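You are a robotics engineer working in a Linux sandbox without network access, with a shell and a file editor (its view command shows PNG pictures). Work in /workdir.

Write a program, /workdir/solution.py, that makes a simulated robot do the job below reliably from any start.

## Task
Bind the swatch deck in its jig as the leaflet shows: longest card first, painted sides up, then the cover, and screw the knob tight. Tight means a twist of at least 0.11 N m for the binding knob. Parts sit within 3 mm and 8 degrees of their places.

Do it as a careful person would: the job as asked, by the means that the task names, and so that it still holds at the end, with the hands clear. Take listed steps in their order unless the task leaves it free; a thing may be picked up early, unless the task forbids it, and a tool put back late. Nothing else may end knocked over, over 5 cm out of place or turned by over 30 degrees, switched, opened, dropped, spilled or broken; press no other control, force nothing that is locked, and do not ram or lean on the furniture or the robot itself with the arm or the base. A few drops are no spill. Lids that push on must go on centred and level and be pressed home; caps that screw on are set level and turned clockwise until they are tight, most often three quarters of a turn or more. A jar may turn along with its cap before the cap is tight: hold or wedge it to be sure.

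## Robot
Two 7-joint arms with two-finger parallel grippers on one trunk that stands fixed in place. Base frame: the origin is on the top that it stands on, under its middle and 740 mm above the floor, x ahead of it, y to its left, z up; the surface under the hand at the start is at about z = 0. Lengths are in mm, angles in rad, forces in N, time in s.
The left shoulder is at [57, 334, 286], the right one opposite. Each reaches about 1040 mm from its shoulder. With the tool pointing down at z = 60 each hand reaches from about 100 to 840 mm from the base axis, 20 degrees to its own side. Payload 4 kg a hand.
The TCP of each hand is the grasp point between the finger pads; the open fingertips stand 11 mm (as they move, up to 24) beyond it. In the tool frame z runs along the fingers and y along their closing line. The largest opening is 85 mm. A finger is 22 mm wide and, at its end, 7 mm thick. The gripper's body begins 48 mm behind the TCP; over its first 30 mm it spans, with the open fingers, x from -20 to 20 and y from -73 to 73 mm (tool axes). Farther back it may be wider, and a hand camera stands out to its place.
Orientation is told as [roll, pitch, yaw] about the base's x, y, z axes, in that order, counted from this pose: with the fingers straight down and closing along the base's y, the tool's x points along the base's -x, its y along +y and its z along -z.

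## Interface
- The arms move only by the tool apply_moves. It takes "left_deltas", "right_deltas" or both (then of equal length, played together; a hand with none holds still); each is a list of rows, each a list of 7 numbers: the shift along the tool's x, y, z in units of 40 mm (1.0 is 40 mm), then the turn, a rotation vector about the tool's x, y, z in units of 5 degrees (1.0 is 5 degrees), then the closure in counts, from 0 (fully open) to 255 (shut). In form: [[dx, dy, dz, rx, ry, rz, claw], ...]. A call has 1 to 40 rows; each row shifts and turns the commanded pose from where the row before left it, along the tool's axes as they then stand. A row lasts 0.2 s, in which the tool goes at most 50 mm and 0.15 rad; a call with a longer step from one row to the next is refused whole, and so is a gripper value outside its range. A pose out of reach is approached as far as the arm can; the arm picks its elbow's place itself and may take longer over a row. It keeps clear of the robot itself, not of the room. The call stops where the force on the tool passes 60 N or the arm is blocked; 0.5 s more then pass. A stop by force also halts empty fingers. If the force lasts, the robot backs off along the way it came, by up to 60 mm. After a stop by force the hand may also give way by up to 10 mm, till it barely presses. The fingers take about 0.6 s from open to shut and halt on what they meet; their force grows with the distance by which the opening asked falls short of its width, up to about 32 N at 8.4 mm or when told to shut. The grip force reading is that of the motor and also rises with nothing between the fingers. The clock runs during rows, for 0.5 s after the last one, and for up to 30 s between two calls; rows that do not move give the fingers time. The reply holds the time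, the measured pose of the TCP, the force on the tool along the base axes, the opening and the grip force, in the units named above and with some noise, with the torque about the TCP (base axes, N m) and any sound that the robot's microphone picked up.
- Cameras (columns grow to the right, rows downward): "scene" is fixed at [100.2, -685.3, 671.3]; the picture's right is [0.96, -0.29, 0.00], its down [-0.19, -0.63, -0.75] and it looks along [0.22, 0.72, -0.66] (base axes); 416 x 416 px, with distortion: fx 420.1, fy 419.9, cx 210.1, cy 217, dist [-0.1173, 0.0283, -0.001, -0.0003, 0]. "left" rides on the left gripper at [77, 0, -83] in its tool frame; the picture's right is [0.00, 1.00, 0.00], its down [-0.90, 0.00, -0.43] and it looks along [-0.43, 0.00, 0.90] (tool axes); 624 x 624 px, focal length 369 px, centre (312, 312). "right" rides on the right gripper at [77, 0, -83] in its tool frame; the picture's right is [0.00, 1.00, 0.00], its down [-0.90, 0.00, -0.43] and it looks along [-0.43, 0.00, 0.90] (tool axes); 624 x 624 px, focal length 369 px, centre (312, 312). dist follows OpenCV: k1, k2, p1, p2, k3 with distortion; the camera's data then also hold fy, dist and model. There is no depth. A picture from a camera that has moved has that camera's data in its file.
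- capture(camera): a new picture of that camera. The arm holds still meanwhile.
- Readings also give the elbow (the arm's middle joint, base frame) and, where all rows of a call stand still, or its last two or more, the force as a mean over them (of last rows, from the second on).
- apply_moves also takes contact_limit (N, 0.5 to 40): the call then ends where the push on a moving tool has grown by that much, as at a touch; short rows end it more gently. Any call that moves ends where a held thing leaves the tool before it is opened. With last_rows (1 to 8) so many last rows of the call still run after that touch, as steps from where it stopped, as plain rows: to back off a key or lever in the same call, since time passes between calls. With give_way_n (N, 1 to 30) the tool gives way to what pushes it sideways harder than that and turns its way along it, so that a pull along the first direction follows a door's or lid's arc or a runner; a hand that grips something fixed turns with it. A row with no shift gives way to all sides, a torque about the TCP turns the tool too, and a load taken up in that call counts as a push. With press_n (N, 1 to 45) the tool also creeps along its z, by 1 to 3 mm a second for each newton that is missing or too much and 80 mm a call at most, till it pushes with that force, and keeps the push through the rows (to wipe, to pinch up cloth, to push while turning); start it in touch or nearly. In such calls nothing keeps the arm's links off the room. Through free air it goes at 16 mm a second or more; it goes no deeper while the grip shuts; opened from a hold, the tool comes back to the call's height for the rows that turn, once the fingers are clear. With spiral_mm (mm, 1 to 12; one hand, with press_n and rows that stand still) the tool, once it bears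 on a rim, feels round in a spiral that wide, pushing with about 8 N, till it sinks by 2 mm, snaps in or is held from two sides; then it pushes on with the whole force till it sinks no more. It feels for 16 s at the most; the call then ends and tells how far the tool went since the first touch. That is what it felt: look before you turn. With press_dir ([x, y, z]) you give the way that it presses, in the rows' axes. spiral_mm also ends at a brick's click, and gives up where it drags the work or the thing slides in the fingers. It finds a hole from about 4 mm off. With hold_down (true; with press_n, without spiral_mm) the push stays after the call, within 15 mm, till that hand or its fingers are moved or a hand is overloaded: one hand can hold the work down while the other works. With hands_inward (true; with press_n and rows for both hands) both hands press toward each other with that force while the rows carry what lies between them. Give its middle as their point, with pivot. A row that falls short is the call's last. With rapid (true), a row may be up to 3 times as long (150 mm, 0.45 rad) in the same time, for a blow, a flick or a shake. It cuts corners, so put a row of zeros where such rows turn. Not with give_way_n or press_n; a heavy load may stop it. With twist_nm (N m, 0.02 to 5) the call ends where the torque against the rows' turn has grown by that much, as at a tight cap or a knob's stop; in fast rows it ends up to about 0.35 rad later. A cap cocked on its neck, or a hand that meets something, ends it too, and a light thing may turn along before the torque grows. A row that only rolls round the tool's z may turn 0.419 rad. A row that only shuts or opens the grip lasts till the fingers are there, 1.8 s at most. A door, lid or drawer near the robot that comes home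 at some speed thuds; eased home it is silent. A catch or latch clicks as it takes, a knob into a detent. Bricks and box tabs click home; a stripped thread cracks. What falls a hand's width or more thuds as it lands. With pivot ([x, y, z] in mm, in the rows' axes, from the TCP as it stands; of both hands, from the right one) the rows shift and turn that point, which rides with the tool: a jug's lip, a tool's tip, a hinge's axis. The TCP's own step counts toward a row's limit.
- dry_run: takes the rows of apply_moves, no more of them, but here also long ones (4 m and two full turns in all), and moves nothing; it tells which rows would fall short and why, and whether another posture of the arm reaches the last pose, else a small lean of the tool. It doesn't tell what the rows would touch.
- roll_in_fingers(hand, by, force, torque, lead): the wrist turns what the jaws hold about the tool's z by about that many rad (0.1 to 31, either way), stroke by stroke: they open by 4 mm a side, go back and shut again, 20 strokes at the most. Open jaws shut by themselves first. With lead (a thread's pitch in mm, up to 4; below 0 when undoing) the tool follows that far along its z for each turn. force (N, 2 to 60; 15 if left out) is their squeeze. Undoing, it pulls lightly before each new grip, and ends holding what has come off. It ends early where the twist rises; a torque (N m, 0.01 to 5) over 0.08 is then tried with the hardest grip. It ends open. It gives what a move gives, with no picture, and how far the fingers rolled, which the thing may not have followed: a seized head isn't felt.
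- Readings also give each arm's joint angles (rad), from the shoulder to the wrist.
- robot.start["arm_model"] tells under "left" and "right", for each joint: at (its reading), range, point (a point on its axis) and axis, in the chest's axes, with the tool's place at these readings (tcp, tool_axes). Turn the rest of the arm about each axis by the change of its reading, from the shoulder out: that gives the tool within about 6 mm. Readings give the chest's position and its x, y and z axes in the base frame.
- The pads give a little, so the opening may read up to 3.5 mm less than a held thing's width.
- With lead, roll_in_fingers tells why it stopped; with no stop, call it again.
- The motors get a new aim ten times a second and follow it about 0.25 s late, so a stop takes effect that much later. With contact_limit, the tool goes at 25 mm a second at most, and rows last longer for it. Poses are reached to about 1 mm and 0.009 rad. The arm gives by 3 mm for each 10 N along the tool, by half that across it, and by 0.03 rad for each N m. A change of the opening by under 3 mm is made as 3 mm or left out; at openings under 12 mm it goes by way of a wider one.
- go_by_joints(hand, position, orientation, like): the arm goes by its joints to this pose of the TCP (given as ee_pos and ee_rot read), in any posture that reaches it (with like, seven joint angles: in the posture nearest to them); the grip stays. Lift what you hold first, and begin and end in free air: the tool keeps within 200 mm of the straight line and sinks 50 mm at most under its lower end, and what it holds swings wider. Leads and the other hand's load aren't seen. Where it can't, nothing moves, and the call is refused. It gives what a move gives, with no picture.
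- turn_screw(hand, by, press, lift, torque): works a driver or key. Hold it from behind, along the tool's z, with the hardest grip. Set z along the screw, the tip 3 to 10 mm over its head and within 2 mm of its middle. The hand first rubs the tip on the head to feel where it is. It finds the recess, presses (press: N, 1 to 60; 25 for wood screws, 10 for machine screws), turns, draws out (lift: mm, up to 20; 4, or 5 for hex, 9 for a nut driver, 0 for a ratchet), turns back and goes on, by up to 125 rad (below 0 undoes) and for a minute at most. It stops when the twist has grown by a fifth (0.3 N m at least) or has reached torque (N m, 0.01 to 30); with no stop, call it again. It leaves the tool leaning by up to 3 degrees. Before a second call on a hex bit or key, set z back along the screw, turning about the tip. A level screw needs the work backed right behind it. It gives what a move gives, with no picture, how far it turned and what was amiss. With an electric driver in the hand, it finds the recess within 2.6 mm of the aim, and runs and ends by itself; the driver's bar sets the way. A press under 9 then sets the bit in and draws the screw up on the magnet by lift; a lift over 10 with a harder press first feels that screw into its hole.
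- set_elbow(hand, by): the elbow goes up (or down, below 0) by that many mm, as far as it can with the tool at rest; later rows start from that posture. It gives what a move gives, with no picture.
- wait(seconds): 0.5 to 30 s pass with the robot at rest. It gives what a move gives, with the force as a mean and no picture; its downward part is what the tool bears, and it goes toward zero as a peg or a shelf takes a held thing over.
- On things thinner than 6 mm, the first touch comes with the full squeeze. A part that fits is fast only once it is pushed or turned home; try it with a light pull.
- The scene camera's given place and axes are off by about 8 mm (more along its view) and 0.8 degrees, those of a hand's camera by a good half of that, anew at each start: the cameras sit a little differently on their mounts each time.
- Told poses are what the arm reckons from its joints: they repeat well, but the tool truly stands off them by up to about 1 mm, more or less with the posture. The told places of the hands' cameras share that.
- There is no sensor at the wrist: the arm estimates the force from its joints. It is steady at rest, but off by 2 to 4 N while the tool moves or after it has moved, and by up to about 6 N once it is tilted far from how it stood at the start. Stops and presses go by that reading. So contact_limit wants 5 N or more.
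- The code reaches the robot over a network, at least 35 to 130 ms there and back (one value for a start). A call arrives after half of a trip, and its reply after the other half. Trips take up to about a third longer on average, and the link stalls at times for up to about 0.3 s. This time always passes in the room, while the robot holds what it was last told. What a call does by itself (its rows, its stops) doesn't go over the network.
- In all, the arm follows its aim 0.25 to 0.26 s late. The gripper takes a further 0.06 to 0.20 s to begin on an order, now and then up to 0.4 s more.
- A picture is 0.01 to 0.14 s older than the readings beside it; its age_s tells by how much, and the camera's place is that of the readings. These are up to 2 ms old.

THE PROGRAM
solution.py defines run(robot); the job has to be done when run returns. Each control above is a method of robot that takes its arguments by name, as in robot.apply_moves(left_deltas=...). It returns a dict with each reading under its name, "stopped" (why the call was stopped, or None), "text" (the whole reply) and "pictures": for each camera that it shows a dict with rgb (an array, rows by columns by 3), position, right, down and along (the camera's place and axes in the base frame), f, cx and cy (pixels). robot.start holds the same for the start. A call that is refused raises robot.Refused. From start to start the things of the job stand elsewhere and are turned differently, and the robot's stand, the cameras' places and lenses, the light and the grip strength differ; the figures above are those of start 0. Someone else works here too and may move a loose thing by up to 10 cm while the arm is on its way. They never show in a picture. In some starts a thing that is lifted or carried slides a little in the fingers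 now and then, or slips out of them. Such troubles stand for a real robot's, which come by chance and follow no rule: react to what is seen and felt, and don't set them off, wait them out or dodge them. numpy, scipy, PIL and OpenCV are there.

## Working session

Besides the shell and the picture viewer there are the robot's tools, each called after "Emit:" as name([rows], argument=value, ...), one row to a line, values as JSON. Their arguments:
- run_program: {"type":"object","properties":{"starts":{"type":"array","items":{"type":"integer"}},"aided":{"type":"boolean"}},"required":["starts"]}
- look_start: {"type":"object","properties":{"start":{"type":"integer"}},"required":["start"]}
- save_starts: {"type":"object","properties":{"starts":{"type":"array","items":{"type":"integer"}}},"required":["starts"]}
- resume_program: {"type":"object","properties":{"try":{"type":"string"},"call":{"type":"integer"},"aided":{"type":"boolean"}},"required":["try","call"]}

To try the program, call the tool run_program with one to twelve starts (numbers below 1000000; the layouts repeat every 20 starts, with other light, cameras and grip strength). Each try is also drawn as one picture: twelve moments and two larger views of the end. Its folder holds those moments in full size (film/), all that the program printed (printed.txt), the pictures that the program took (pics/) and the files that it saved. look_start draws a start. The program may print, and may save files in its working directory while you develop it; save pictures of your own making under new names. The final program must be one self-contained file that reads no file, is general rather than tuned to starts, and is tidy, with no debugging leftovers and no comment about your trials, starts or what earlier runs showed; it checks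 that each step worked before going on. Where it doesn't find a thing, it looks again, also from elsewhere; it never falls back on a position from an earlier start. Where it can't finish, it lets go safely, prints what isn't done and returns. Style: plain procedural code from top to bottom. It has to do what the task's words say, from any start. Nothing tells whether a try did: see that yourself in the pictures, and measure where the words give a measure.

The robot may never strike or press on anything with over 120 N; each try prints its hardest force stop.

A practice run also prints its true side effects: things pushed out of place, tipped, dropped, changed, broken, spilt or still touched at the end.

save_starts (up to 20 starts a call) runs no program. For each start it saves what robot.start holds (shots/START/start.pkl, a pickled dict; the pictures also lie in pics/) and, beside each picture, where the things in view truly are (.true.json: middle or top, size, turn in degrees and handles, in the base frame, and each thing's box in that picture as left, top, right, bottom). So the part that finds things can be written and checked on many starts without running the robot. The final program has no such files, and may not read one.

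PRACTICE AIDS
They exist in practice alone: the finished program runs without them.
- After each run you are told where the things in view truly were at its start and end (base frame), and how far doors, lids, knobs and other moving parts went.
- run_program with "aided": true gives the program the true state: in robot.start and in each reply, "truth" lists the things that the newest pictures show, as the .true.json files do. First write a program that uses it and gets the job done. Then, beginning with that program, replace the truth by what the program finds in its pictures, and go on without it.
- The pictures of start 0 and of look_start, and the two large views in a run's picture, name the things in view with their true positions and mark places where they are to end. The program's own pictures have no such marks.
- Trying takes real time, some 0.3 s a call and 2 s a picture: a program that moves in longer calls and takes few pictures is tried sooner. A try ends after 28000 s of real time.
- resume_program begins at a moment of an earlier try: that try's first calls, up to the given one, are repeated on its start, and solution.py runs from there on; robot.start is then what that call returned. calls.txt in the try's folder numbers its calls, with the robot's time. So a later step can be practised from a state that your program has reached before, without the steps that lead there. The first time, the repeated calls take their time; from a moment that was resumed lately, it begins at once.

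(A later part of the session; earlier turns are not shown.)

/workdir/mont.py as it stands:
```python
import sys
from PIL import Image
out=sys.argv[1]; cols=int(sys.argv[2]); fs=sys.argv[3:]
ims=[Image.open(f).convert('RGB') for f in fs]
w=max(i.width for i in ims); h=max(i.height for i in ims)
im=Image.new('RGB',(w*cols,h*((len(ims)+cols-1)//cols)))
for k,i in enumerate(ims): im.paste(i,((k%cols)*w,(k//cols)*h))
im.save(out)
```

```bash
cd /workdir && sed -n 620,1300p main.py
```

```text
    note("jig", fmt(back), "found", sum(part["riser"] is not None for part in parts))  # DEV
    return dict(jig=shift(z=-BACK_Z) @ back, parts=parts, top=BACK_Z, top_part=BACK)


def measure_post(hand, bench):
    """Sets the jig's origin on the post, as seen from straight above with the tool upright."""
    for height in (100, 100, 120, 90):
        view = look_from(hand, bench["jig"] @ shift(z=POST_Z + height), lean=0)
        guess = (bench["jig"] @ shift(z=POST_Z - 1))[:3, 3]
        centre, radius, share = fit_disc(view, bench["top_part"]["tone"], guess, POST_RADIUS + 0.5, 2.4)
        note("post", centre, "r %.2f share %.2f" % (radius, share), "eye", view["pose"][:3, 3])  # DEV
        if share > 0.6 and 1.9 < radius < 3.4:
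            bench["jig"][:2, 3] = centre[:2]
            if apart(view["pose"], bench["jig"]) < 2.5:
                return
    raise NotDone("the post was not found")


def clearance(bench, tool, opening):
    """The least gap between the fingers at this pose and the board or what is on it. They may just touch tops."""
    sections = ((0, 11, 7), (6, 11, 8), (12, 11, 9), (25, 11, 13), (40, 14, 25))
    points = carry(tool, np.array([(x * half, side * (opening / 2 + y * thick), tip_reach(opening) - up)
                                   for up, half, thick in sections
                                   for x, y, side in grid([-1, -0.5, 0, 0.5, 1], [0, 0.5, 1], [-1, 1])]))
    boxes = [(bench["jig"], *box) for box in ((-500, 500, 500, BOARD_Z), (-30, 20, 26, BACK_Z),
                                              (-175, 13, 20, bench["top"]), (-23, -17, 24, POST_Z))]
    for part in bench["parts"]:
        tail = HOLE_FROM_HEAD - part["length"]
        if part["riser"] is not None:
            boxes.append((part["riser"], tail + 8, HOLE_FROM_HEAD - 8, 8, RISER_Z))
        if part["place"] is not None:
            boxes.append((part["place"], tail - 1, HOLE_FROM_HEAD + 1, WIDTH / 2 + 1, RISER_Z + part["thick"] + 1))
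    gaps = []
    for pose, rear, front, half, top in boxes:
        x, y, _ = carry(np.linalg.inv(pose), points).T
        gaps.append(np.max([rear - x, x - front, np.abs(y) - half, points[:, 2] + 2 - top], axis=0).min())
    return min(gaps)


# Cards and cover

def finger_pose(lean):
    """The leaning tool's pose over the middle of its fingertips, with their lowest corners at z = 0."""
    return shift(z=HALF_FINGER * np.sin(lean)) @ turn(lean=lean) @ FINGERS_DOWN @ shift(z=-TIP)


def grasp_on(part, lean, depth):
    """The tool's pose in the part's frame for a grip by the long edges: at the middle, but clear of the jig's pins."""
    return shift(-max(part["length"] / 2 - HOLE_FROM_HEAD, 38 + 6 * np.tan(lean)), 0, -depth) @ finger_pose(lean)


def plan_grasp(hand, bench, part, place, asides):
    """The best grasp, shifted along the part by one of `asides`, that the arm reaches with room for the fingers.

    A part with no space under it can only be pinched with the corners of leaning fingertips."""
    for depth, leans in ((10 - part["thick"], LEANS), (5.5, LEANS), (part["thick"] + 1.5, LEANS[3:])):
        for aside in asides:
            for lean in leans:
                grasp = shift(aside) @ grasp_on(part, lean, depth)
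                free = min(clearance(bench, place @ grasp, opening) for opening in (WIDTH, WIDTH + 7)) > 0
                if free and reachable(hand, *route(hand, place @ grasp)):
                    note("grasp depth %.1f aside %.1f lean %.0f" % (depth, aside, np.degrees(lean)))  # DEV
                    return grasp
    return None


def see_lying(view, part, place):
    """The exact pose of a part that is expected to lie level near this place, or None. Glare may hide one edge."""
    rough, score = search_pose(view, part, place, np.array([1.5, 1.5, 0, 0, 0, 0.02]))
    pose, share = fit_outline(view, part, rough, np.array([2, 2, 0.05, 0.001, 0.001, 0.03]))
    note("lying", fmt(pose), "score %.2f share %.2f" % (score, share), truth(part))  # DEV
    return shift(*pose[:2, 3], place[2, 3]) @ turn(yaw_of(pose)) if score > 0.45 and share > 0.5 else None


def pads_along(held):
    """Where along the held part the pads are."""
    return (np.linalg.inv(held) @ shift(z=TIP - 7))[0, 3]


def headroom(part, held):
    """How far over a surface the held part's underside must stay, for the fingertips to keep clear of it."""
    corners = np.array([(x, y, TIP) for x in (-HALF_FINGER, HALF_FINGER) for y in (-WIDTH / 2, WIDTH / 2)])
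    return max(0.3 - carry(np.linalg.inv(held), corners)[:, 2].min() - part["thick"], 1)


def see_held(hand, part, held):
    """The pose of the held part in the tool's frame, or None if it isn't there."""
    view = look(hand)
    if not holds(hand, WIDTH):
        note("NOT HELD", hand["reading"]["right_gripper_width"], truth(part))  # DEV
        return None
    tool = tool_pose(hand["reading"])
    best, best_share = None, 0.5
    for slack in (0.2, 1, 3):
        spread = np.array([1.5 * slack, 0.6, 2.5 * slack, 0.02, 0.06 * slack, 0.005])
        rough, score = search_pose(view, part, tool @ held, spread)
        pose, share = fit_outline(view, part, rough, np.array([2, 2, 2, 0.05, 0.05, 0.03]), pads_along(held))
        note("held", slack, fmt(pose), "change", fmt(np.linalg.inv(tool @ held) @ pose), "score %.2f share %.2f" % (score, share), truth(part))  # DEV
        if score > 0.6 and share > best_share:
            best, best_share = np.linalg.inv(tool) @ pose, share
            if share > 0.65:
                break
    return best


def settled(part, pose):
    """A measured pose, levelled if it is so low that the part can only lie flat on the board."""
    x, y, z = (pose @ middle_of(part))[:3, 3]
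    flat = shift(x, y, BOARD_Z + part["thick"]) @ turn(yaw_of(pose)) @ np.linalg.inv(middle_of(part))
    return flat if z < flat[2, 3] + 2 else pose


def look_for(hand, bench, part):
    """Looks over the board until the part is found, and measures from two sides how it lies."""
    for spots in VIEWPOINTS:
        views = look_over(hand, bench["jig"], spots)
        note_parts(bench["parts"], views)
        if part["face"] is None:
            continue
        rough, _ = max((find_face(view, part, z) for view in views for z in (12, 40)), key=lambda fit: fit[1])
        x, y, _ = (np.linalg.inv(bench["jig"]) @ rough @ middle_of(part))[:3, 3]
        views = [look_from(hand, bench["jig"] @ shift(min(x + 25, 10), y + side, 220), lean=0.35) for side in (-50, 50)]
        guesses = [find_face(view, part, z)[0] @ about_middle(part, turn(lean=lean))
                   for view in views for z, lean in ((10, 0), (20, 0), (40, -0.2), (50, -0.15))]
        pose, match = max((fit_face(views, part, guess) for guess in guesses), key=lambda fit: fit[1])
        note("LOST found", fmt(rough @ middle_of(part)), "->", fmt(pose @ middle_of(part) @ shift(z=-part["thick"] / 2)), "share %.2f" % match, truth(part))  # DEV
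        # The cards look much alike: near the post, the one on top of the stack must match clearly worse.
        near_stack = apart(pose, bench["jig"]) < 30 and bench["top_part"] is not BACK
        rival = fit_face(views, bench["top_part"], pose)[1] if near_stack else 0
        note("rival %.2f" % rival)  # DEV
        if 1 - match < min(0.3, 0.7 * (1 - rival)):
            return settled(part, pose)
    raise NotDone(f"the {part['name']} was not found")


def plan_sweep(hand, bench, part, place):
    """Openings and poses of the tool that bring a leaning part up onto the nearest riser, if that is free, or None.

    One finger stands beyond the riser, while the other comes in against the part's low edge."""
    risers = [other["riser"] for other in bench["parts"] if other["riser"] is not None]
    riser = min(risers, key=lambda riser: abs((np.linalg.inv(riser) @ place @ middle_of(part))[1, 3]))
    for other in (other for other in bench["parts"] if other["place"] is not None):
        along = (np.linalg.inv(place @ middle_of(part)) @ other["place"] @ middle_of(other))[0, 3]
        across = (np.linalg.inv(riser) @ other["place"])[1, 3]
        if abs(along) < (part["length"] + other["length"]) / 2 and abs(across) < WIDTH:
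            return None
    for aside in np.array([0, -1, 1, -2, 2, -3, 3]) * part["length"] / 9:
        x, y, _ = (np.linalg.inv(riser) @ place @ middle_of(part) @ shift(aside))[:3, 3]
        if abs(y) > 35 or np.sign(y) * place[2, 1] > -0.1:
            continue
        for lean in LEANS:
            sweep = [(opening, riser @ shift(x, np.sign(y) * (opening - WIDTH - 3) / 2, BOARD_Z + 0.5 - riser[2, 3])
                      @ finger_pose(lean) @ shift(z=TIP - tip_reach(opening)))
                     for opening in np.arange(WIDTH + abs(y) + 6, WIDTH, -4)]
            opening, start = sweep[0]
            if clearance(bench, start, opening) > 0 and reachable(hand, *route(hand, start)):
                note("SHOVE across %.1f" % y, "tilt %.1f" % np.degrees(tilt_of(place)), "aside %.0f" % aside)  # DEV
                return sweep
    return None


def sweep_onto_riser(hand, sweep):
    """Carries out a planned sweep; the part is to be looked for again afterwards."""
    opening, start = sweep[0]
    hand["claw"] = claw_for(opening)
    if travel(hand, shift(z=25) @ start) and lower(hand, start):
        for opening, pose in sweep[1:]:
            hand["claw"] = claw_for(opening)
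            if not move(hand, pose, contact_limit=10):
                break
        move(hand, shift(z=3) @ hand["aim"])
        note("swept", opening, hand["reading"]["right_gripper_width"], hand["reading"]["right_wrist_force"])  # DEV
        set_fingers(hand, WIDTH - 4 if opening < WIDTH + 5 else opening)
        set_fingers(hand, opening + 6)
    rise(hand)


def plan_push(hand, bench, part, place):
    """First and last pose of the shut fingers that push a part by its head along its lane, or None.

    The push ends with the part's middle past the risers, where the fingers have room on both sides."""
    lying = np.linalg.inv(bench["jig"]) @ place
    x, y, _ = (lying @ shift(HOLE_FROM_HEAD))[:3, 3]
    stroke = (lying @ middle_of(part))[0, 3] - PAST_RISERS
    if stroke < 5:
        return None
    for aside in sorted(np.arange(-14, 15, 2), key=abs):
        start = bench["jig"] @ shift(x + HALF_FINGER + 7, y + aside, BOARD_Z + tip_reach(0)) @ FINGERS_DOWN
        way = [start @ shift(along) for along in np.linspace(0, stroke + 7, 40)]
        if min(clearance(bench, pose, 0) for pose in way) > 0 and reachable(hand, *route(hand, start), way[-1]):
            note("PUSH aside", aside, "head", x, y)  # DEV
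            return start, way[-1]
    return None


def push_along_lane(hand, start, end):
    """Feels for the board and skims along it; the pushed part is to be looked for again afterwards."""
    set_fingers(hand, 0)
    if travel(hand, shift(z=25) @ start) and lower(hand, shift(z=3) @ start):
        move(hand, shift(z=-3) @ start, step=1, contact_limit=5)
        note("touch", hand["reading"]["right_ee_pos"], start[:3, 3], hand["reading"]["right_wrist_force"])  # DEV
        skim = shift(z=hand["reading"]["right_ee_pos"][2] + 0.4 - start[2, 3])
        move(hand, shift(z=2) @ skim @ start, skim @ start)
        move(hand, skim @ end, step=5, contact_limit=8)
        note("pushed", hand["reading"]["right_ee_pos"], end[:3, 3], hand["reading"]["right_wrist_force"], hand["reading"]["stopped"])  # DEV
    rise(hand)


def grip_part(hand, place, grasp):
    """Comes down on a part, grips it and lifts it; gives its pose in the tool's frame, or None."""
    hand["claw"] = claw_for(WIDTH + 7)
    if not move(hand, shift(z=50) @ place @ grasp, shift(z=18) @ place @ grasp):
        return None
    lower(hand, place @ grasp, step=4)
    held = np.linalg.inv(tool_pose(hand["reading"])) @ place
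    if held[2, 3] < np.linalg.inv(grasp)[2, 3] + 3.5:
        set_fingers(hand, 0)
        note("grip", hand["reading"]["right_gripper_width"], hand["reading"]["right_grasp_force"], "short by %.1f" % (held[2, 3] - np.linalg.inv(grasp)[2, 3]))  # DEV
        if holds(hand, WIDTH):
            hand["gripped_at"] = hand["aim"]
            rise(hand)
            return held
        move(hand, shift(z=5) @ hand["aim"])
    rise(hand)
    return None


def put_back(hand, part, held):
    """Lays the held part on its riser again, for a fresh grip. It goes high, since a far end may droop."""
    note("PUT BACK")  # DEV
    above = max(0.5, headroom(part, held) + BOARD_Z + 1 - RISER_Z)
    pose = part["riser"] @ shift(z=above) @ np.linalg.inv(held)
    move(hand, shift(z=50) @ hand["aim"])
    travel(hand, shift(z=120) @ pose)
    lay_down(hand, pose)
    part["place"] = part["riser"]


def bring_to_riser(hand, bench, part, place):
    """Gets a part with no room at its middle onto a riser: by a grip wherever there is room, or else by a sweep."""
    asides = np.arange(3, part["length"] - 2, 3) + HOLE_FROM_HEAD - part["length"] - grasp_on(part, 0, 0)[0, 3]
    grasp = plan_grasp(hand, bench, part, place, sorted(asides, key=abs))
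    if grasp is not None:
        note("RELAY")  # DEV
        hand["claw"] = claw_for(50)
        travel(hand, shift(z=60) @ place @ grasp)
        held = grip_part(hand, place, grasp)
        if held is not None:
            put_back(hand, part, held)
        return
    sweep = plan_sweep(hand, bench, part, place)
    if sweep is not None:
        sweep_onto_riser(hand, sweep)
        return
    push = plan_push(hand, bench, part, place)
    if push is None:
        raise NotDone(f"the {part['name']} lies where the fingers cannot get hold of it")
    push_along_lane(hand, *push)


def pick_part(hand, bench, part, place):
    """Takes a part by its long edges near the middle; gives its pose in the tool's frame, or None."""
    on_riser = part["place"] is not None
    part["place"] = None
    grasp = plan_grasp(hand, bench, part, place, np.array([0, -1, 1, -2, 2, -3, 3]) * 600 / part["length"])
    if grasp is None:
        bring_to_riser(hand, bench, part, place)
        return None
    hand["claw"] = claw_for(50)
    travel(hand, shift(z=60) @ place @ grasp)
    if on_riser:
        place = see_lying(look(hand), part, place)
    return None if place is None else grip_part(hand, place, grasp)


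def over_post(bench, part, held, z):
    """The tool's pose that has the held part level on the post's axis, its underside at z."""
    return bench["jig"] @ shift(z=z + part["thick"]) @ np.linalg.inv(held)


def pass_shoulder(hand, bench, part, held):
    """Centres the held part on the post's thread, and takes it down the shank if the fingers have room."""
    for _ in range(5):
        off = bench["jig"][:2, 3] - (tool_pose(hand["reading"]) @ held)[:2, 3]
        note("off", off)  # DEV
        if np.linalg.norm(off) < 0.35:
            break
        # The arm ignores steps under a millimetre, so each correction goes by way of a small lift.
        corrected = shift(*0.6 * off) @ hand["aim"]
        move(hand, shift(z=2) @ corrected, corrected)
    lowest = bench["top"] + headroom(part, held)
    if lowest < SHOULDER_Z - 4:
        for _ in range(2):
            if lower(hand, shift(z=lowest + part["thick"] - (hand["aim"] @ held)[2, 3]) @ hand["aim"], step=4):
                break


def thread_part(hand, bench, part, held):
    """Lowers the held part over the post and lets it go. If it stays in the hand, gives its pose there."""
    for _ in range(3):
        travel(hand, over_post(bench, part, held, POST_Z + 16))
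        seen = see_held(hand, part, held)
        if seen is None:
            return held if holds(hand, WIDTH) else None
        held = seen
        if not -0.15 < np.arcsin(held[0, 2]) < 0.55 or pads_along(held) > -35:
            return held
        if not move(hand, over_post(bench, part, held, POST_Z + 12), over_post(bench, part, held, POST_Z + 4)):
            continue
        lower(hand, over_post(bench, part, held, max(POST_Z - 5, bench["top"] + headroom(part, held))), step=2)
        seen = see_held(hand, part, held)
        if seen is None:
            return held if holds(hand, WIDTH) else None
        held = seen
        hole = tool_pose(hand["reading"]) @ held
        note("hole - post", (np.linalg.inv(bench["jig"]) @ hole)[:3, 3], "force", hand["reading"]["right_wrist_force"], "lowest %.1f" % (bench["top"] + headroom(part, held)))  # DEV
        if hole[2, 3] - part["thick"] < POST_Z - 1.5 and apart(hole, bench["jig"]) < 2:
            pass_shoulder(hand, bench, part, held)
            set_fingers(hand, 42)
            return None
        note("MISS")  # DEV
    return held


def see_on_post(hand, bench, part):
    """How much better the part shows lying on the stack than hanging on the post's shoulder; None if as neither."""
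    play = nudges(grid(np.linspace(-2.4, 2.4, 9), np.linspace(-1.2, 1.2, 5), [0], [0], [0],
                       np.radians(np.arange(-4, 4.1, 0.4))))
    slope = np.arcsin((SHOULDER_Z - bench["top"]) / (part["length"] - HOLE_FROM_HEAD))
    lying = bench["jig"] @ shift(z=bench["top"] + part["thick"]) @ play
    hanging = bench["jig"] @ shift(z=SHOULDER_Z + part["thick"]) @ play @ turn(lean=-slope)
    hand["claw"] = claw_for(50)
    for back, height in ((0, 60), (-20, 90)):
        travel(hand, bench["jig"] @ shift(back, 0, bench["top"] + height) @ grasp_on(part, 0, 8))
        view = look(hand)
        lies, hangs = (best_pose(view, part, poses)[1] for poses in (lying, hanging))
        note("stacked", "%.1f %.2f %.1f %.2f" % (bench["top"], lies, SHOULDER_Z, hangs), truth(part))  # DEV
        if max(lies, hangs) > 0.68:
            return lies - hangs
    return None


def squeeze_stack(hand, bench, along, z):
    """Closes the fingers on the sides of the stack with their tips at z, which lines up the parts that they reach."""
    squeeze = bench["jig"] @ shift(along, 0, z) @ finger_pose(0)
    hand["claw"] = claw_for(50)
    if travel(hand, shift(z=POST_Z + 5 - z) @ squeeze) and lower(hand, squeeze, step=5):
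        set_fingers(hand, WIDTH - 4)
        note("squeeze", along, hand["reading"]["right_gripper_width"], hand["reading"]["right_grasp_force"], hand["reading"]["right_wrist_force"])  # DEV
        set_fingers(hand, 50)
    rise(hand)


def centre_heads(hand, bench):
    squeeze_stack(hand, bench, -3, max(bench["top"] - 10, BACK_Z - 1.5))


def align_sides(hand, bench):
    for along in (DECK_MIDDLE, DECK_TAIL):
        squeeze_stack(hand, bench, along, BACK_Z - 5)


def lies_on_stack(hand, bench, part):
    """Whether the part is on the post and flat on the stack. One that may hang on the shoulder is centred, to drop."""
    for least in (0.1, 0.02, 0.02):
        margin = see_on_post(hand, bench, part)
        if margin is None or margin > least:
            return margin is not None
        note("PRESS")  # DEV
        centre_heads(hand, bench)
    return False


def is_stacked(bench, part, place):
    """Whether a part at this place is on the post, in line with the stack and down on it."""
    off = np.linalg.inv(bench["jig"] @ shift(z=bench["top"] + part["thick"])) @ place
    return apart(place, bench["jig"]) < 2.5 and abs(off[2, 3]) < 2.5 and abs(yaw_of(off)) < 0.1


def stack_part(hand, bench, part):
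    """Puts one part on the post, and tries again until a picture shows it lying there."""
    mark(hand, bench, part["name"])  # DEV
    for _ in range(12):
        place = part["place"] if part["place"] is not None else look_for(hand, bench, part)
        if is_stacked(bench, part, place):
            return
        held = pick_part(hand, bench, part, place)
        if held is None:
            continue
        inject(hand, part, over_post(bench, part, held, POST_Z + 16))  # DEV
        held = thread_part(hand, bench, part, held)
        if held is not None:
            put_back(hand, part, held)
            measure_post(hand, bench)
            continue
        set_fingers(hand, 42)
        rise(hand)
        if lies_on_stack(hand, bench, part):
            return
    raise NotDone(f"the {part['name']} is not on the post")


# The knob

def on_open_board(view, bench, spot):
    """Whether a spot lies short of the leaflet, and the line of sight to it misses the deck."""
    sight = np.array([on_plane(view, project(view, spot), z) for z in (spot[2], POST_Z)])
    x, y, _ = carry(np.linalg.inv(bench["jig"]), sight).T
    return x[0] < LEAFLET_X and not np.any((np.abs(x + 78) < 100) & (np.abs(y) < 27))


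def standing_place(view, top, ground):
    """The place of the knob's top. Glare makes it look nearer, so the ground's known height counts if it fits."""
    z = ground + KNOB_HEIGHT
    return shift(*on_plane(view, project(view, top[:3, 3]), z)) if abs(top[2, 3] - z) < 6 else place_of(top)


def find_knob(hand, bench):
    """The place of the knob's top, from the first of several viewpoints that shows it."""
    hand["claw"] = 0
    for x, y, yaw in ((0, 0, 0), (40, 40, -90), (10, -80, 0), (10, 80, 0), (-90, -60, 0), (-90, 60, 0), (40, -80, -90),
                      (-50, -220, 0), (-50, 200, 0)):
        view = look_from(hand, bench["jig"] @ shift(x, y, 230) @ turn(np.radians(yaw)))
        place = find_knob_top(view, BOARD_Z + KNOB_HEIGHT, 0.002, lambda spot: on_open_board(view, bench, spot), 0.7)
        if place is not None:
            return standing_place(view, place, BOARD_Z)
    raise NotDone("the knob was not found")


def see_knob(view, place, play=0.002):
    """The pose of the knob's top, if the picture shows it near this place."""
    return find_knob_top(view, place[2, 3], play, lambda spot: apart(shift(*spot), place) < 10, 0.55)


def pick_knob(hand, bench, place):
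    """Takes the knob by its knurl from above; tells whether it is in the hand."""
    grasps = [turn(yaw) @ KNOB_GRASP for yaw in np.radians([0, -15, 15, -30, 30, -45, 45, -60, 60, -75, -90, -105])]
    grasp = max(grasps, key=lambda grasp: min(clearance(bench, place @ grasp, 34), 5))
    hand["claw"] = claw_for(60)
    travel(hand, shift(z=60) @ place @ grasp)
    view = look(hand)
    place = see_knob(view, place)
    if place is None:
        return False
    grasp = standing_place(view, place, BOARD_Z) @ grasp
    note("knob grasp", fmt(grasp @ FINGERS_DOWN), "clearance", clearance(bench, grasp, 34))  # DEV
    set_fingers(hand, 34)
    if move(hand, shift(z=50) @ grasp):
        lower(hand, grasp, step=5)
        if hand["aim"][2, 3] < grasp[2, 3] + 3:
            set_fingers(hand, 0)
            hand["gripped_at"] = hand["aim"]
            note("grip", hand["reading"]["right_gripper_width"])  # DEV
            if not holds(hand, KNOB_WIDTH):
                set_fingers(hand, 34)
    rise(hand)
    return holds(hand, KNOB_WIDTH)


def roll(hand, turns):
    """Rolls the knob in the fingers; gives the turns made and whether the twist rose to tight.

    Undoing goes without a lead, since the pull that comes with one would lift the whole deck."""
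    limits = dict(torque=TIGHT_NM, lead=THREAD_PITCH) if turns > 0 else dict(torque=2 * TIGHT_NM)
    reading = hand["robot"].roll_in_fingers(hand="right", by=2 * np.pi * turns, force=25, **limits)
    hand.update(reading=reading, aim=tool_pose(reading), claw=claw_for(reading["right_gripper_width"]))
    note("roll", reading["fingers rolled"], reading["strokes"], reading["stopped"], fmt(hand["aim"] @ FINGERS_DOWN), reading["right_wrist_force"], reading["right_gripper_width"])  # DEV
    return abs(reading["fingers rolled"]) / (2 * np.pi), "torque asked for" in (reading["stopped"] or "")


def seat_knob(hand, bench):
    """Sets the held knob on the post, if it sits straight and centred in the fingers."""
    seat = bench["jig"] @ shift(z=POST_Z + KNOB_HEIGHT)
    travel(hand, shift(z=14) @ seat @ KNOB_GRASP)
    top = see_knob(look(hand), shift(z=14) @ seat, play=0.1)
    if top is None or not holds(hand, KNOB_WIDTH):
        return False
    held = np.linalg.inv(tool_pose(hand["reading"])) @ top
    note("knob held", fmt(KNOB_GRASP @ held))  # DEV
    if abs(held[0, 3]) > 2.2 or tilt_of(top) > 0.1:
        return False
    seat = seat @ KNOB_GRASP @ shift(-held[0, 3] / 2, 0, KNOB_GRASP[2, 3] - held[2, 3])
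    move(hand, shift(z=6) @ seat)
    touched = not move(hand, shift(z=-7) @ seat, step=1.5, contact_limit=6)
    note("seat", hand["aim"][2, 3] - seat[2, 3], touched)  # DEV
    return touched and holds(hand, KNOB_WIDTH)


def screw_knob(hand, bench):
    """Turns the seated knob until it is tight after the thread's full length, and tells whether it is.

    Between turns the hand is centred anew, with a slight lean that keeps the deck's tail down behind its stop."""
    axis = bench["jig"] @ shift(z=bench["top"] + KNOB_HEIGHT + 1) @ turn(lean=-0.03)
    turned = 0
    for _ in range(10):
        made, tight = roll(hand, 2)
        turned += made
        if not tight:
            move(hand, axis @ turn(yaw_of(np.linalg.inv(axis) @ hand["aim"])) @ KNOB_GRASP)
        elif turned > LEAST_TURNS:
            return roll(hand, 0.5)[1] or roll(hand, 0.5)[1]
        else:
            # It binds early: ease it off, and centre the parts under it.
            note("UNDO")  # DEV
            turned -= roll(hand, -1)[0]
            centre_heads(hand, bench)
            hand["claw"] = claw_for(34)
            travel(hand, axis @ KNOB_GRASP)
    return False


def see_deck(hand, bench):
    """The deck's own frame, like the jig's, if a picture shows the knob down on the cover. Else None."""
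    cover = bench["jig"] @ shift(z=bench["top"])
    home = cover @ shift(z=KNOB_HEIGHT)
    near = np.linspace(-2, 2, 7)
    steps = grid(near, near, [0], [0], [0], np.radians(np.arange(-18, 18.1, 0.5)))
    hand["claw"] = claw_for(50)
    for yaw in (0, -1.0, 1.0):
        travel(hand, shift(z=50) @ home @ turn(yaw) @ KNOB_GRASP)
        view = look(hand)
        top = see_knob(view, home)
        if top is None or abs(top[2, 3] - home[2, 3]) > 3:
            continue
        under_knob = shift(*(standing_place(view, top, bench["top"]) - home)[:2, 3]) @ cover
        sides_and_tail = contrasts(view, COVER, under_knob @ nudges(steps))[:, [0, 1, 3]].mean(axis=1)
        best = sides_and_tail.max()
        note("deck", fmt(np.linalg.inv(cover) @ under_knob @ nudges(steps[sides_and_tail > best - 0.05].mean(axis=0))), "score %.2f" % best, "knob", (top - home)[:3, 3], truth(BACK))  # DEV
        if best > 0.6:
            return shift(z=-bench["top"]) @ under_knob @ nudges(steps[sides_and_tail > best - 0.05].mean(axis=0))
    return None


def reseat_deck(hand, bench, deck):
    """Lifts a deck that has swung over the jig's tail stop, and slides it in again up to the head stop."""
    note("RESEAT")  # DEV
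    grasp = shift(DECK_MIDDLE, 0, BACK_Z - 3) @ finger_pose(0)
    hand["claw"] = claw_for(48)
    if travel(hand, shift(z=40) @ deck @ grasp) and lower(hand, deck @ grasp, step=5):
        set_fingers(hand, 0)
        lifted = move(hand, shift(z=10) @ deck @ grasp, step=3)
        if lifted and move(hand, bench["jig"] @ shift(-2, 0, 10) @ grasp, step=2):
            lower(hand, bench["jig"] @ shift(-2) @ grasp)
            move(hand, hand["aim"] @ shift(-4), step=1.5, contact_limit=15)
        set_fingers(hand, 50)
    rise(hand)


def square_deck(hand, bench):
    """Leaves the bound deck straight in its jig; tells whether a picture shows it so, with the knob home."""
    for _ in range(4):
        deck = see_deck(hand, bench)
        if deck is None:
            return False
        if abs(yaw_of(np.linalg.inv(bench["jig"]) @ deck)) < 0.06:
            align_sides(hand, bench)
            return True
        reseat_deck(hand, bench, deck)
    raise NotDone("the bound deck lies askew in its jig")


def fit_knob(hand, bench):
    """Fetches the knob, screws it tight and squares the deck, and tries again until it is seen home."""
    mark(hand, bench, "knob")  # DEV
    for _ in range(6):
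        if not pick_knob(hand, bench, find_knob(hand, bench)):
            continue
        inject(hand, None, bench["jig"] @ shift(z=POST_Z + KNOB_HEIGHT + 14) @ KNOB_GRASP)  # DEV
        if not seat_knob(hand, bench):
            if holds(hand, KNOB_WIDTH):
                lay_down(hand, hand["gripped_at"])
            measure_post(hand, bench)
            continue
        if screw_knob(hand, bench) and square_deck(hand, bench):
            return
    raise NotDone("the knob could not be screwed on")


def bind_deck(hand, left_to_do):
    """Does the steps in their order, and strikes each off the list."""
    parts = [dict(part, riser=None, place=None, face=None) for part in CARDS + [COVER]]
    bench = survey(hand, parts)
    measure_post(hand, bench)
    for part in parts:
        stack_part(hand, bench, part)
        bench.update(top=bench["top"] + part["thick"], top_part=part)
        left_to_do.remove(part["name"])
    note("===== square"); DEV["tag"] = "square"  # DEV
    align_sides(hand, bench)
    measure_post(hand, bench)
    fit_knob(hand, bench)
    left_to_do.remove("knob")
    look_from(hand, bench["jig"] @ shift(-40, 0, 220))  # DEV


def run(robot):
    hand = dict(robot=robot, reading=robot.start, aim=tool_pose(robot.start), claw=0, mount=np.eye(4), gripped_at=None)
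    left_to_do = [part["name"] for part in CARDS + [COVER]] + ["knob"]
    try:
        make_room(hand)
        bind_deck(hand, left_to_do)
        print("The deck is bound and the knob is tight.")
    except (NotDone, robot.Refused) as trouble:
        print(f"Not done: {trouble}. Not fitted: {', '.join(left_to_do) or 'nothing'}.")
        if hand["claw"] == claw_for(0) and hand["gripped_at"] is not None and not holds(hand, 0):
            lay_down(hand, hand["gripped_at"])
    move(hand, shift(z=max(0, 200 - hand["aim"][2, 3])) @ hand["aim"])
```

```bash
cd /workdir && python3 mont.py /tmp/m.png 3 runs/089_start138/pics/{435,443,447,450,453,456}_right.png; ls runs/089_start138 runs/089_start138/film; tail -45 runs/089_start138/calls.txt | cut -c1-220
```

```text
runs/089_start138:
calls.txt
film
film.png
log.pkl
log.txt
pics
printed.txt
solution.py
states.pkl

runs/089_start138/film:
00_0s.png
01_24s.png
02_56s.png
03_80s.png
04_102s.png
05_131s.png
06_172s.png
07_214s.png
08_266s.png
09_332s.png
10_439s.png
11_526s.png
380 460.3 s apply_moves
381 461.6 s apply_moves
382 462.6 s apply_moves
383 464.6 s apply_moves
384 465.8 s wait
385 466.0 s capture
386 467.9 s apply_moves
387 469.1 s wait
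388 469.2 s capture
389 472.1 s apply_moves
390 473.2 s wait
391 473.4 s capture
392 475.2 s apply_moves
393 476.1 s apply_moves
394 478.7 s apply_moves
395 480.0 s apply_moves
396 481.2 s apply_moves
397 483.7 s apply_moves
398 484.8 s wait
399 485.0 s capture
400 489.4 s apply_moves
401 490.5 s wait
402 490.7 s capture
403 494.9 s apply_moves
404 496.1 s wait
405 496.2 s capture
406 498.8 s apply_moves
407 499.9 s wait
408 500.1 s capture
409 502.7 s apply_moves
410 503.9 s wait
411 504.0 s capture
412 506.3 s apply_moves
413 507.6 s wait
414 507.8 s capture
415 512.0 s apply_moves
416 513.1 s wait
417 513.3 s capture
418 517.5 s apply_moves
419 518.7 s wait
420 518.8 s capture
421 522.7 s apply_moves
422 523.9 s wait
423 524.0 s capture
424 525.9 s apply_moves
```

```bash
cd /workdir && ls runs/089_start138/pics | grep png | tail -16 | tr '\n' ' '; P=runs/089_start138/pics; F=$(ls $P/*_right.png | tail -12 | head -6); python3 mont.py /tmp/m.png 3 $F; sed -n '/===== 82/,/===== cover/p' runs/089_start138/log.txt | cut -c1-220
```

```text
395_right.png 402_right.png 407_right.png 415_right.png 429_right.png 432_right.png 435_right.png 443_right.png 447_right.png 450_right.png 453_right.png 456_right.png 459_right.png 462_right.png 466_right.png 469_right.png ===== 82 mm card t 325.1
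grasp depth 8.0 aside 0.0 lean 14
  pic 51 t 329.6
lying [ 242.64 -337.72   16.02] rpy [0.   0.01 0.09] score 1.00 share 1.00 
settle 7.7
   MOVE [ 208.71 -337.77   32.98] rpy [ 0.   14.    0.09] err [-0.33  0.07 -7.73] [ 0.08  3.65 -0.33] [-0.9, -0.3, 0.7] None
  pic 52 t 339.3
  pic 53 t 343.1
  pic 54 t 355.4
  pic 55 t 358.4
LOST found [ 212.52 -340.29   12.  ] rpy [0. 0. 0.] -> [ 213.94 -337.96   15.29] rpy [0.29 0.6  0.48] share 0.98 
rival 0.00
grasp depth 8.0 aside 0.0 lean 14
grip 36.0 23.6 short by 0.5
  pic 56 t 386.2
held 0.2 [374.4  -55.41  73.99] rpy [ 1.39 -0.58 -0.31] change [-0.13  0.69  0.18] rpy [ 1.49 -0.61 -0.32] score 0.96 share 0.94 
  pic 57 t 390.4
held 0.2 [374.7  -56.41  52.97] rpy [-0.23  0.16  0.02] change [-0.19 -0.1   0.39] rpy [-0.07  0.06  0.03] score 0.93 share 0.94 
hole - post [ 0.23 -0.57 52.97] force [-1.0, -0.6, 0.1] lowest 49.7
off [-0.23  0.57]
off [-0.13  0.57]
off [ 0.07 -0.53]
off [-0.23  0.47]
off [ 0.07 -0.33]
  pic 58 t 400.6
stacked 43.0 0.94 49.4 0.50 
===== 74 mm card t 400.6
grasp depth 8.0 aside 0.0 lean 0
  pic 59 t 404.0
lying [ 426.46 -205.59   16.01] rpy [0.   0.01 0.15] score 1.00 share 1.00 
grip 36.4 23.5 short by 0.3
  pic 60 t 412.6
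held 0.2 [375.5  -55.43  74.58] rpy [ 1.19 -0.19 -0.82] change [0.54 0.06 0.68] rpy [ 1.19 -0.19 -0.97] score 1.00 share 0.98 
  pic 61 t 416.6
held 0.2 [374.75 -55.81  54.07] rpy [-0.24 -0.03  0.26] change [-0.29  0.04  0.04] rpy [ 0.01 -0.05  0.1 ] score 1.00 share 0.98 
hole - post [ 0.28  0.03 54.07] force [-0.8, 0.2, -0.5] lowest 52.0
off [-0.28 -0.03]
  pic 62 t 422.6
stacked 45.0 0.93 49.4 0.54 
===== cover t 422.6
```

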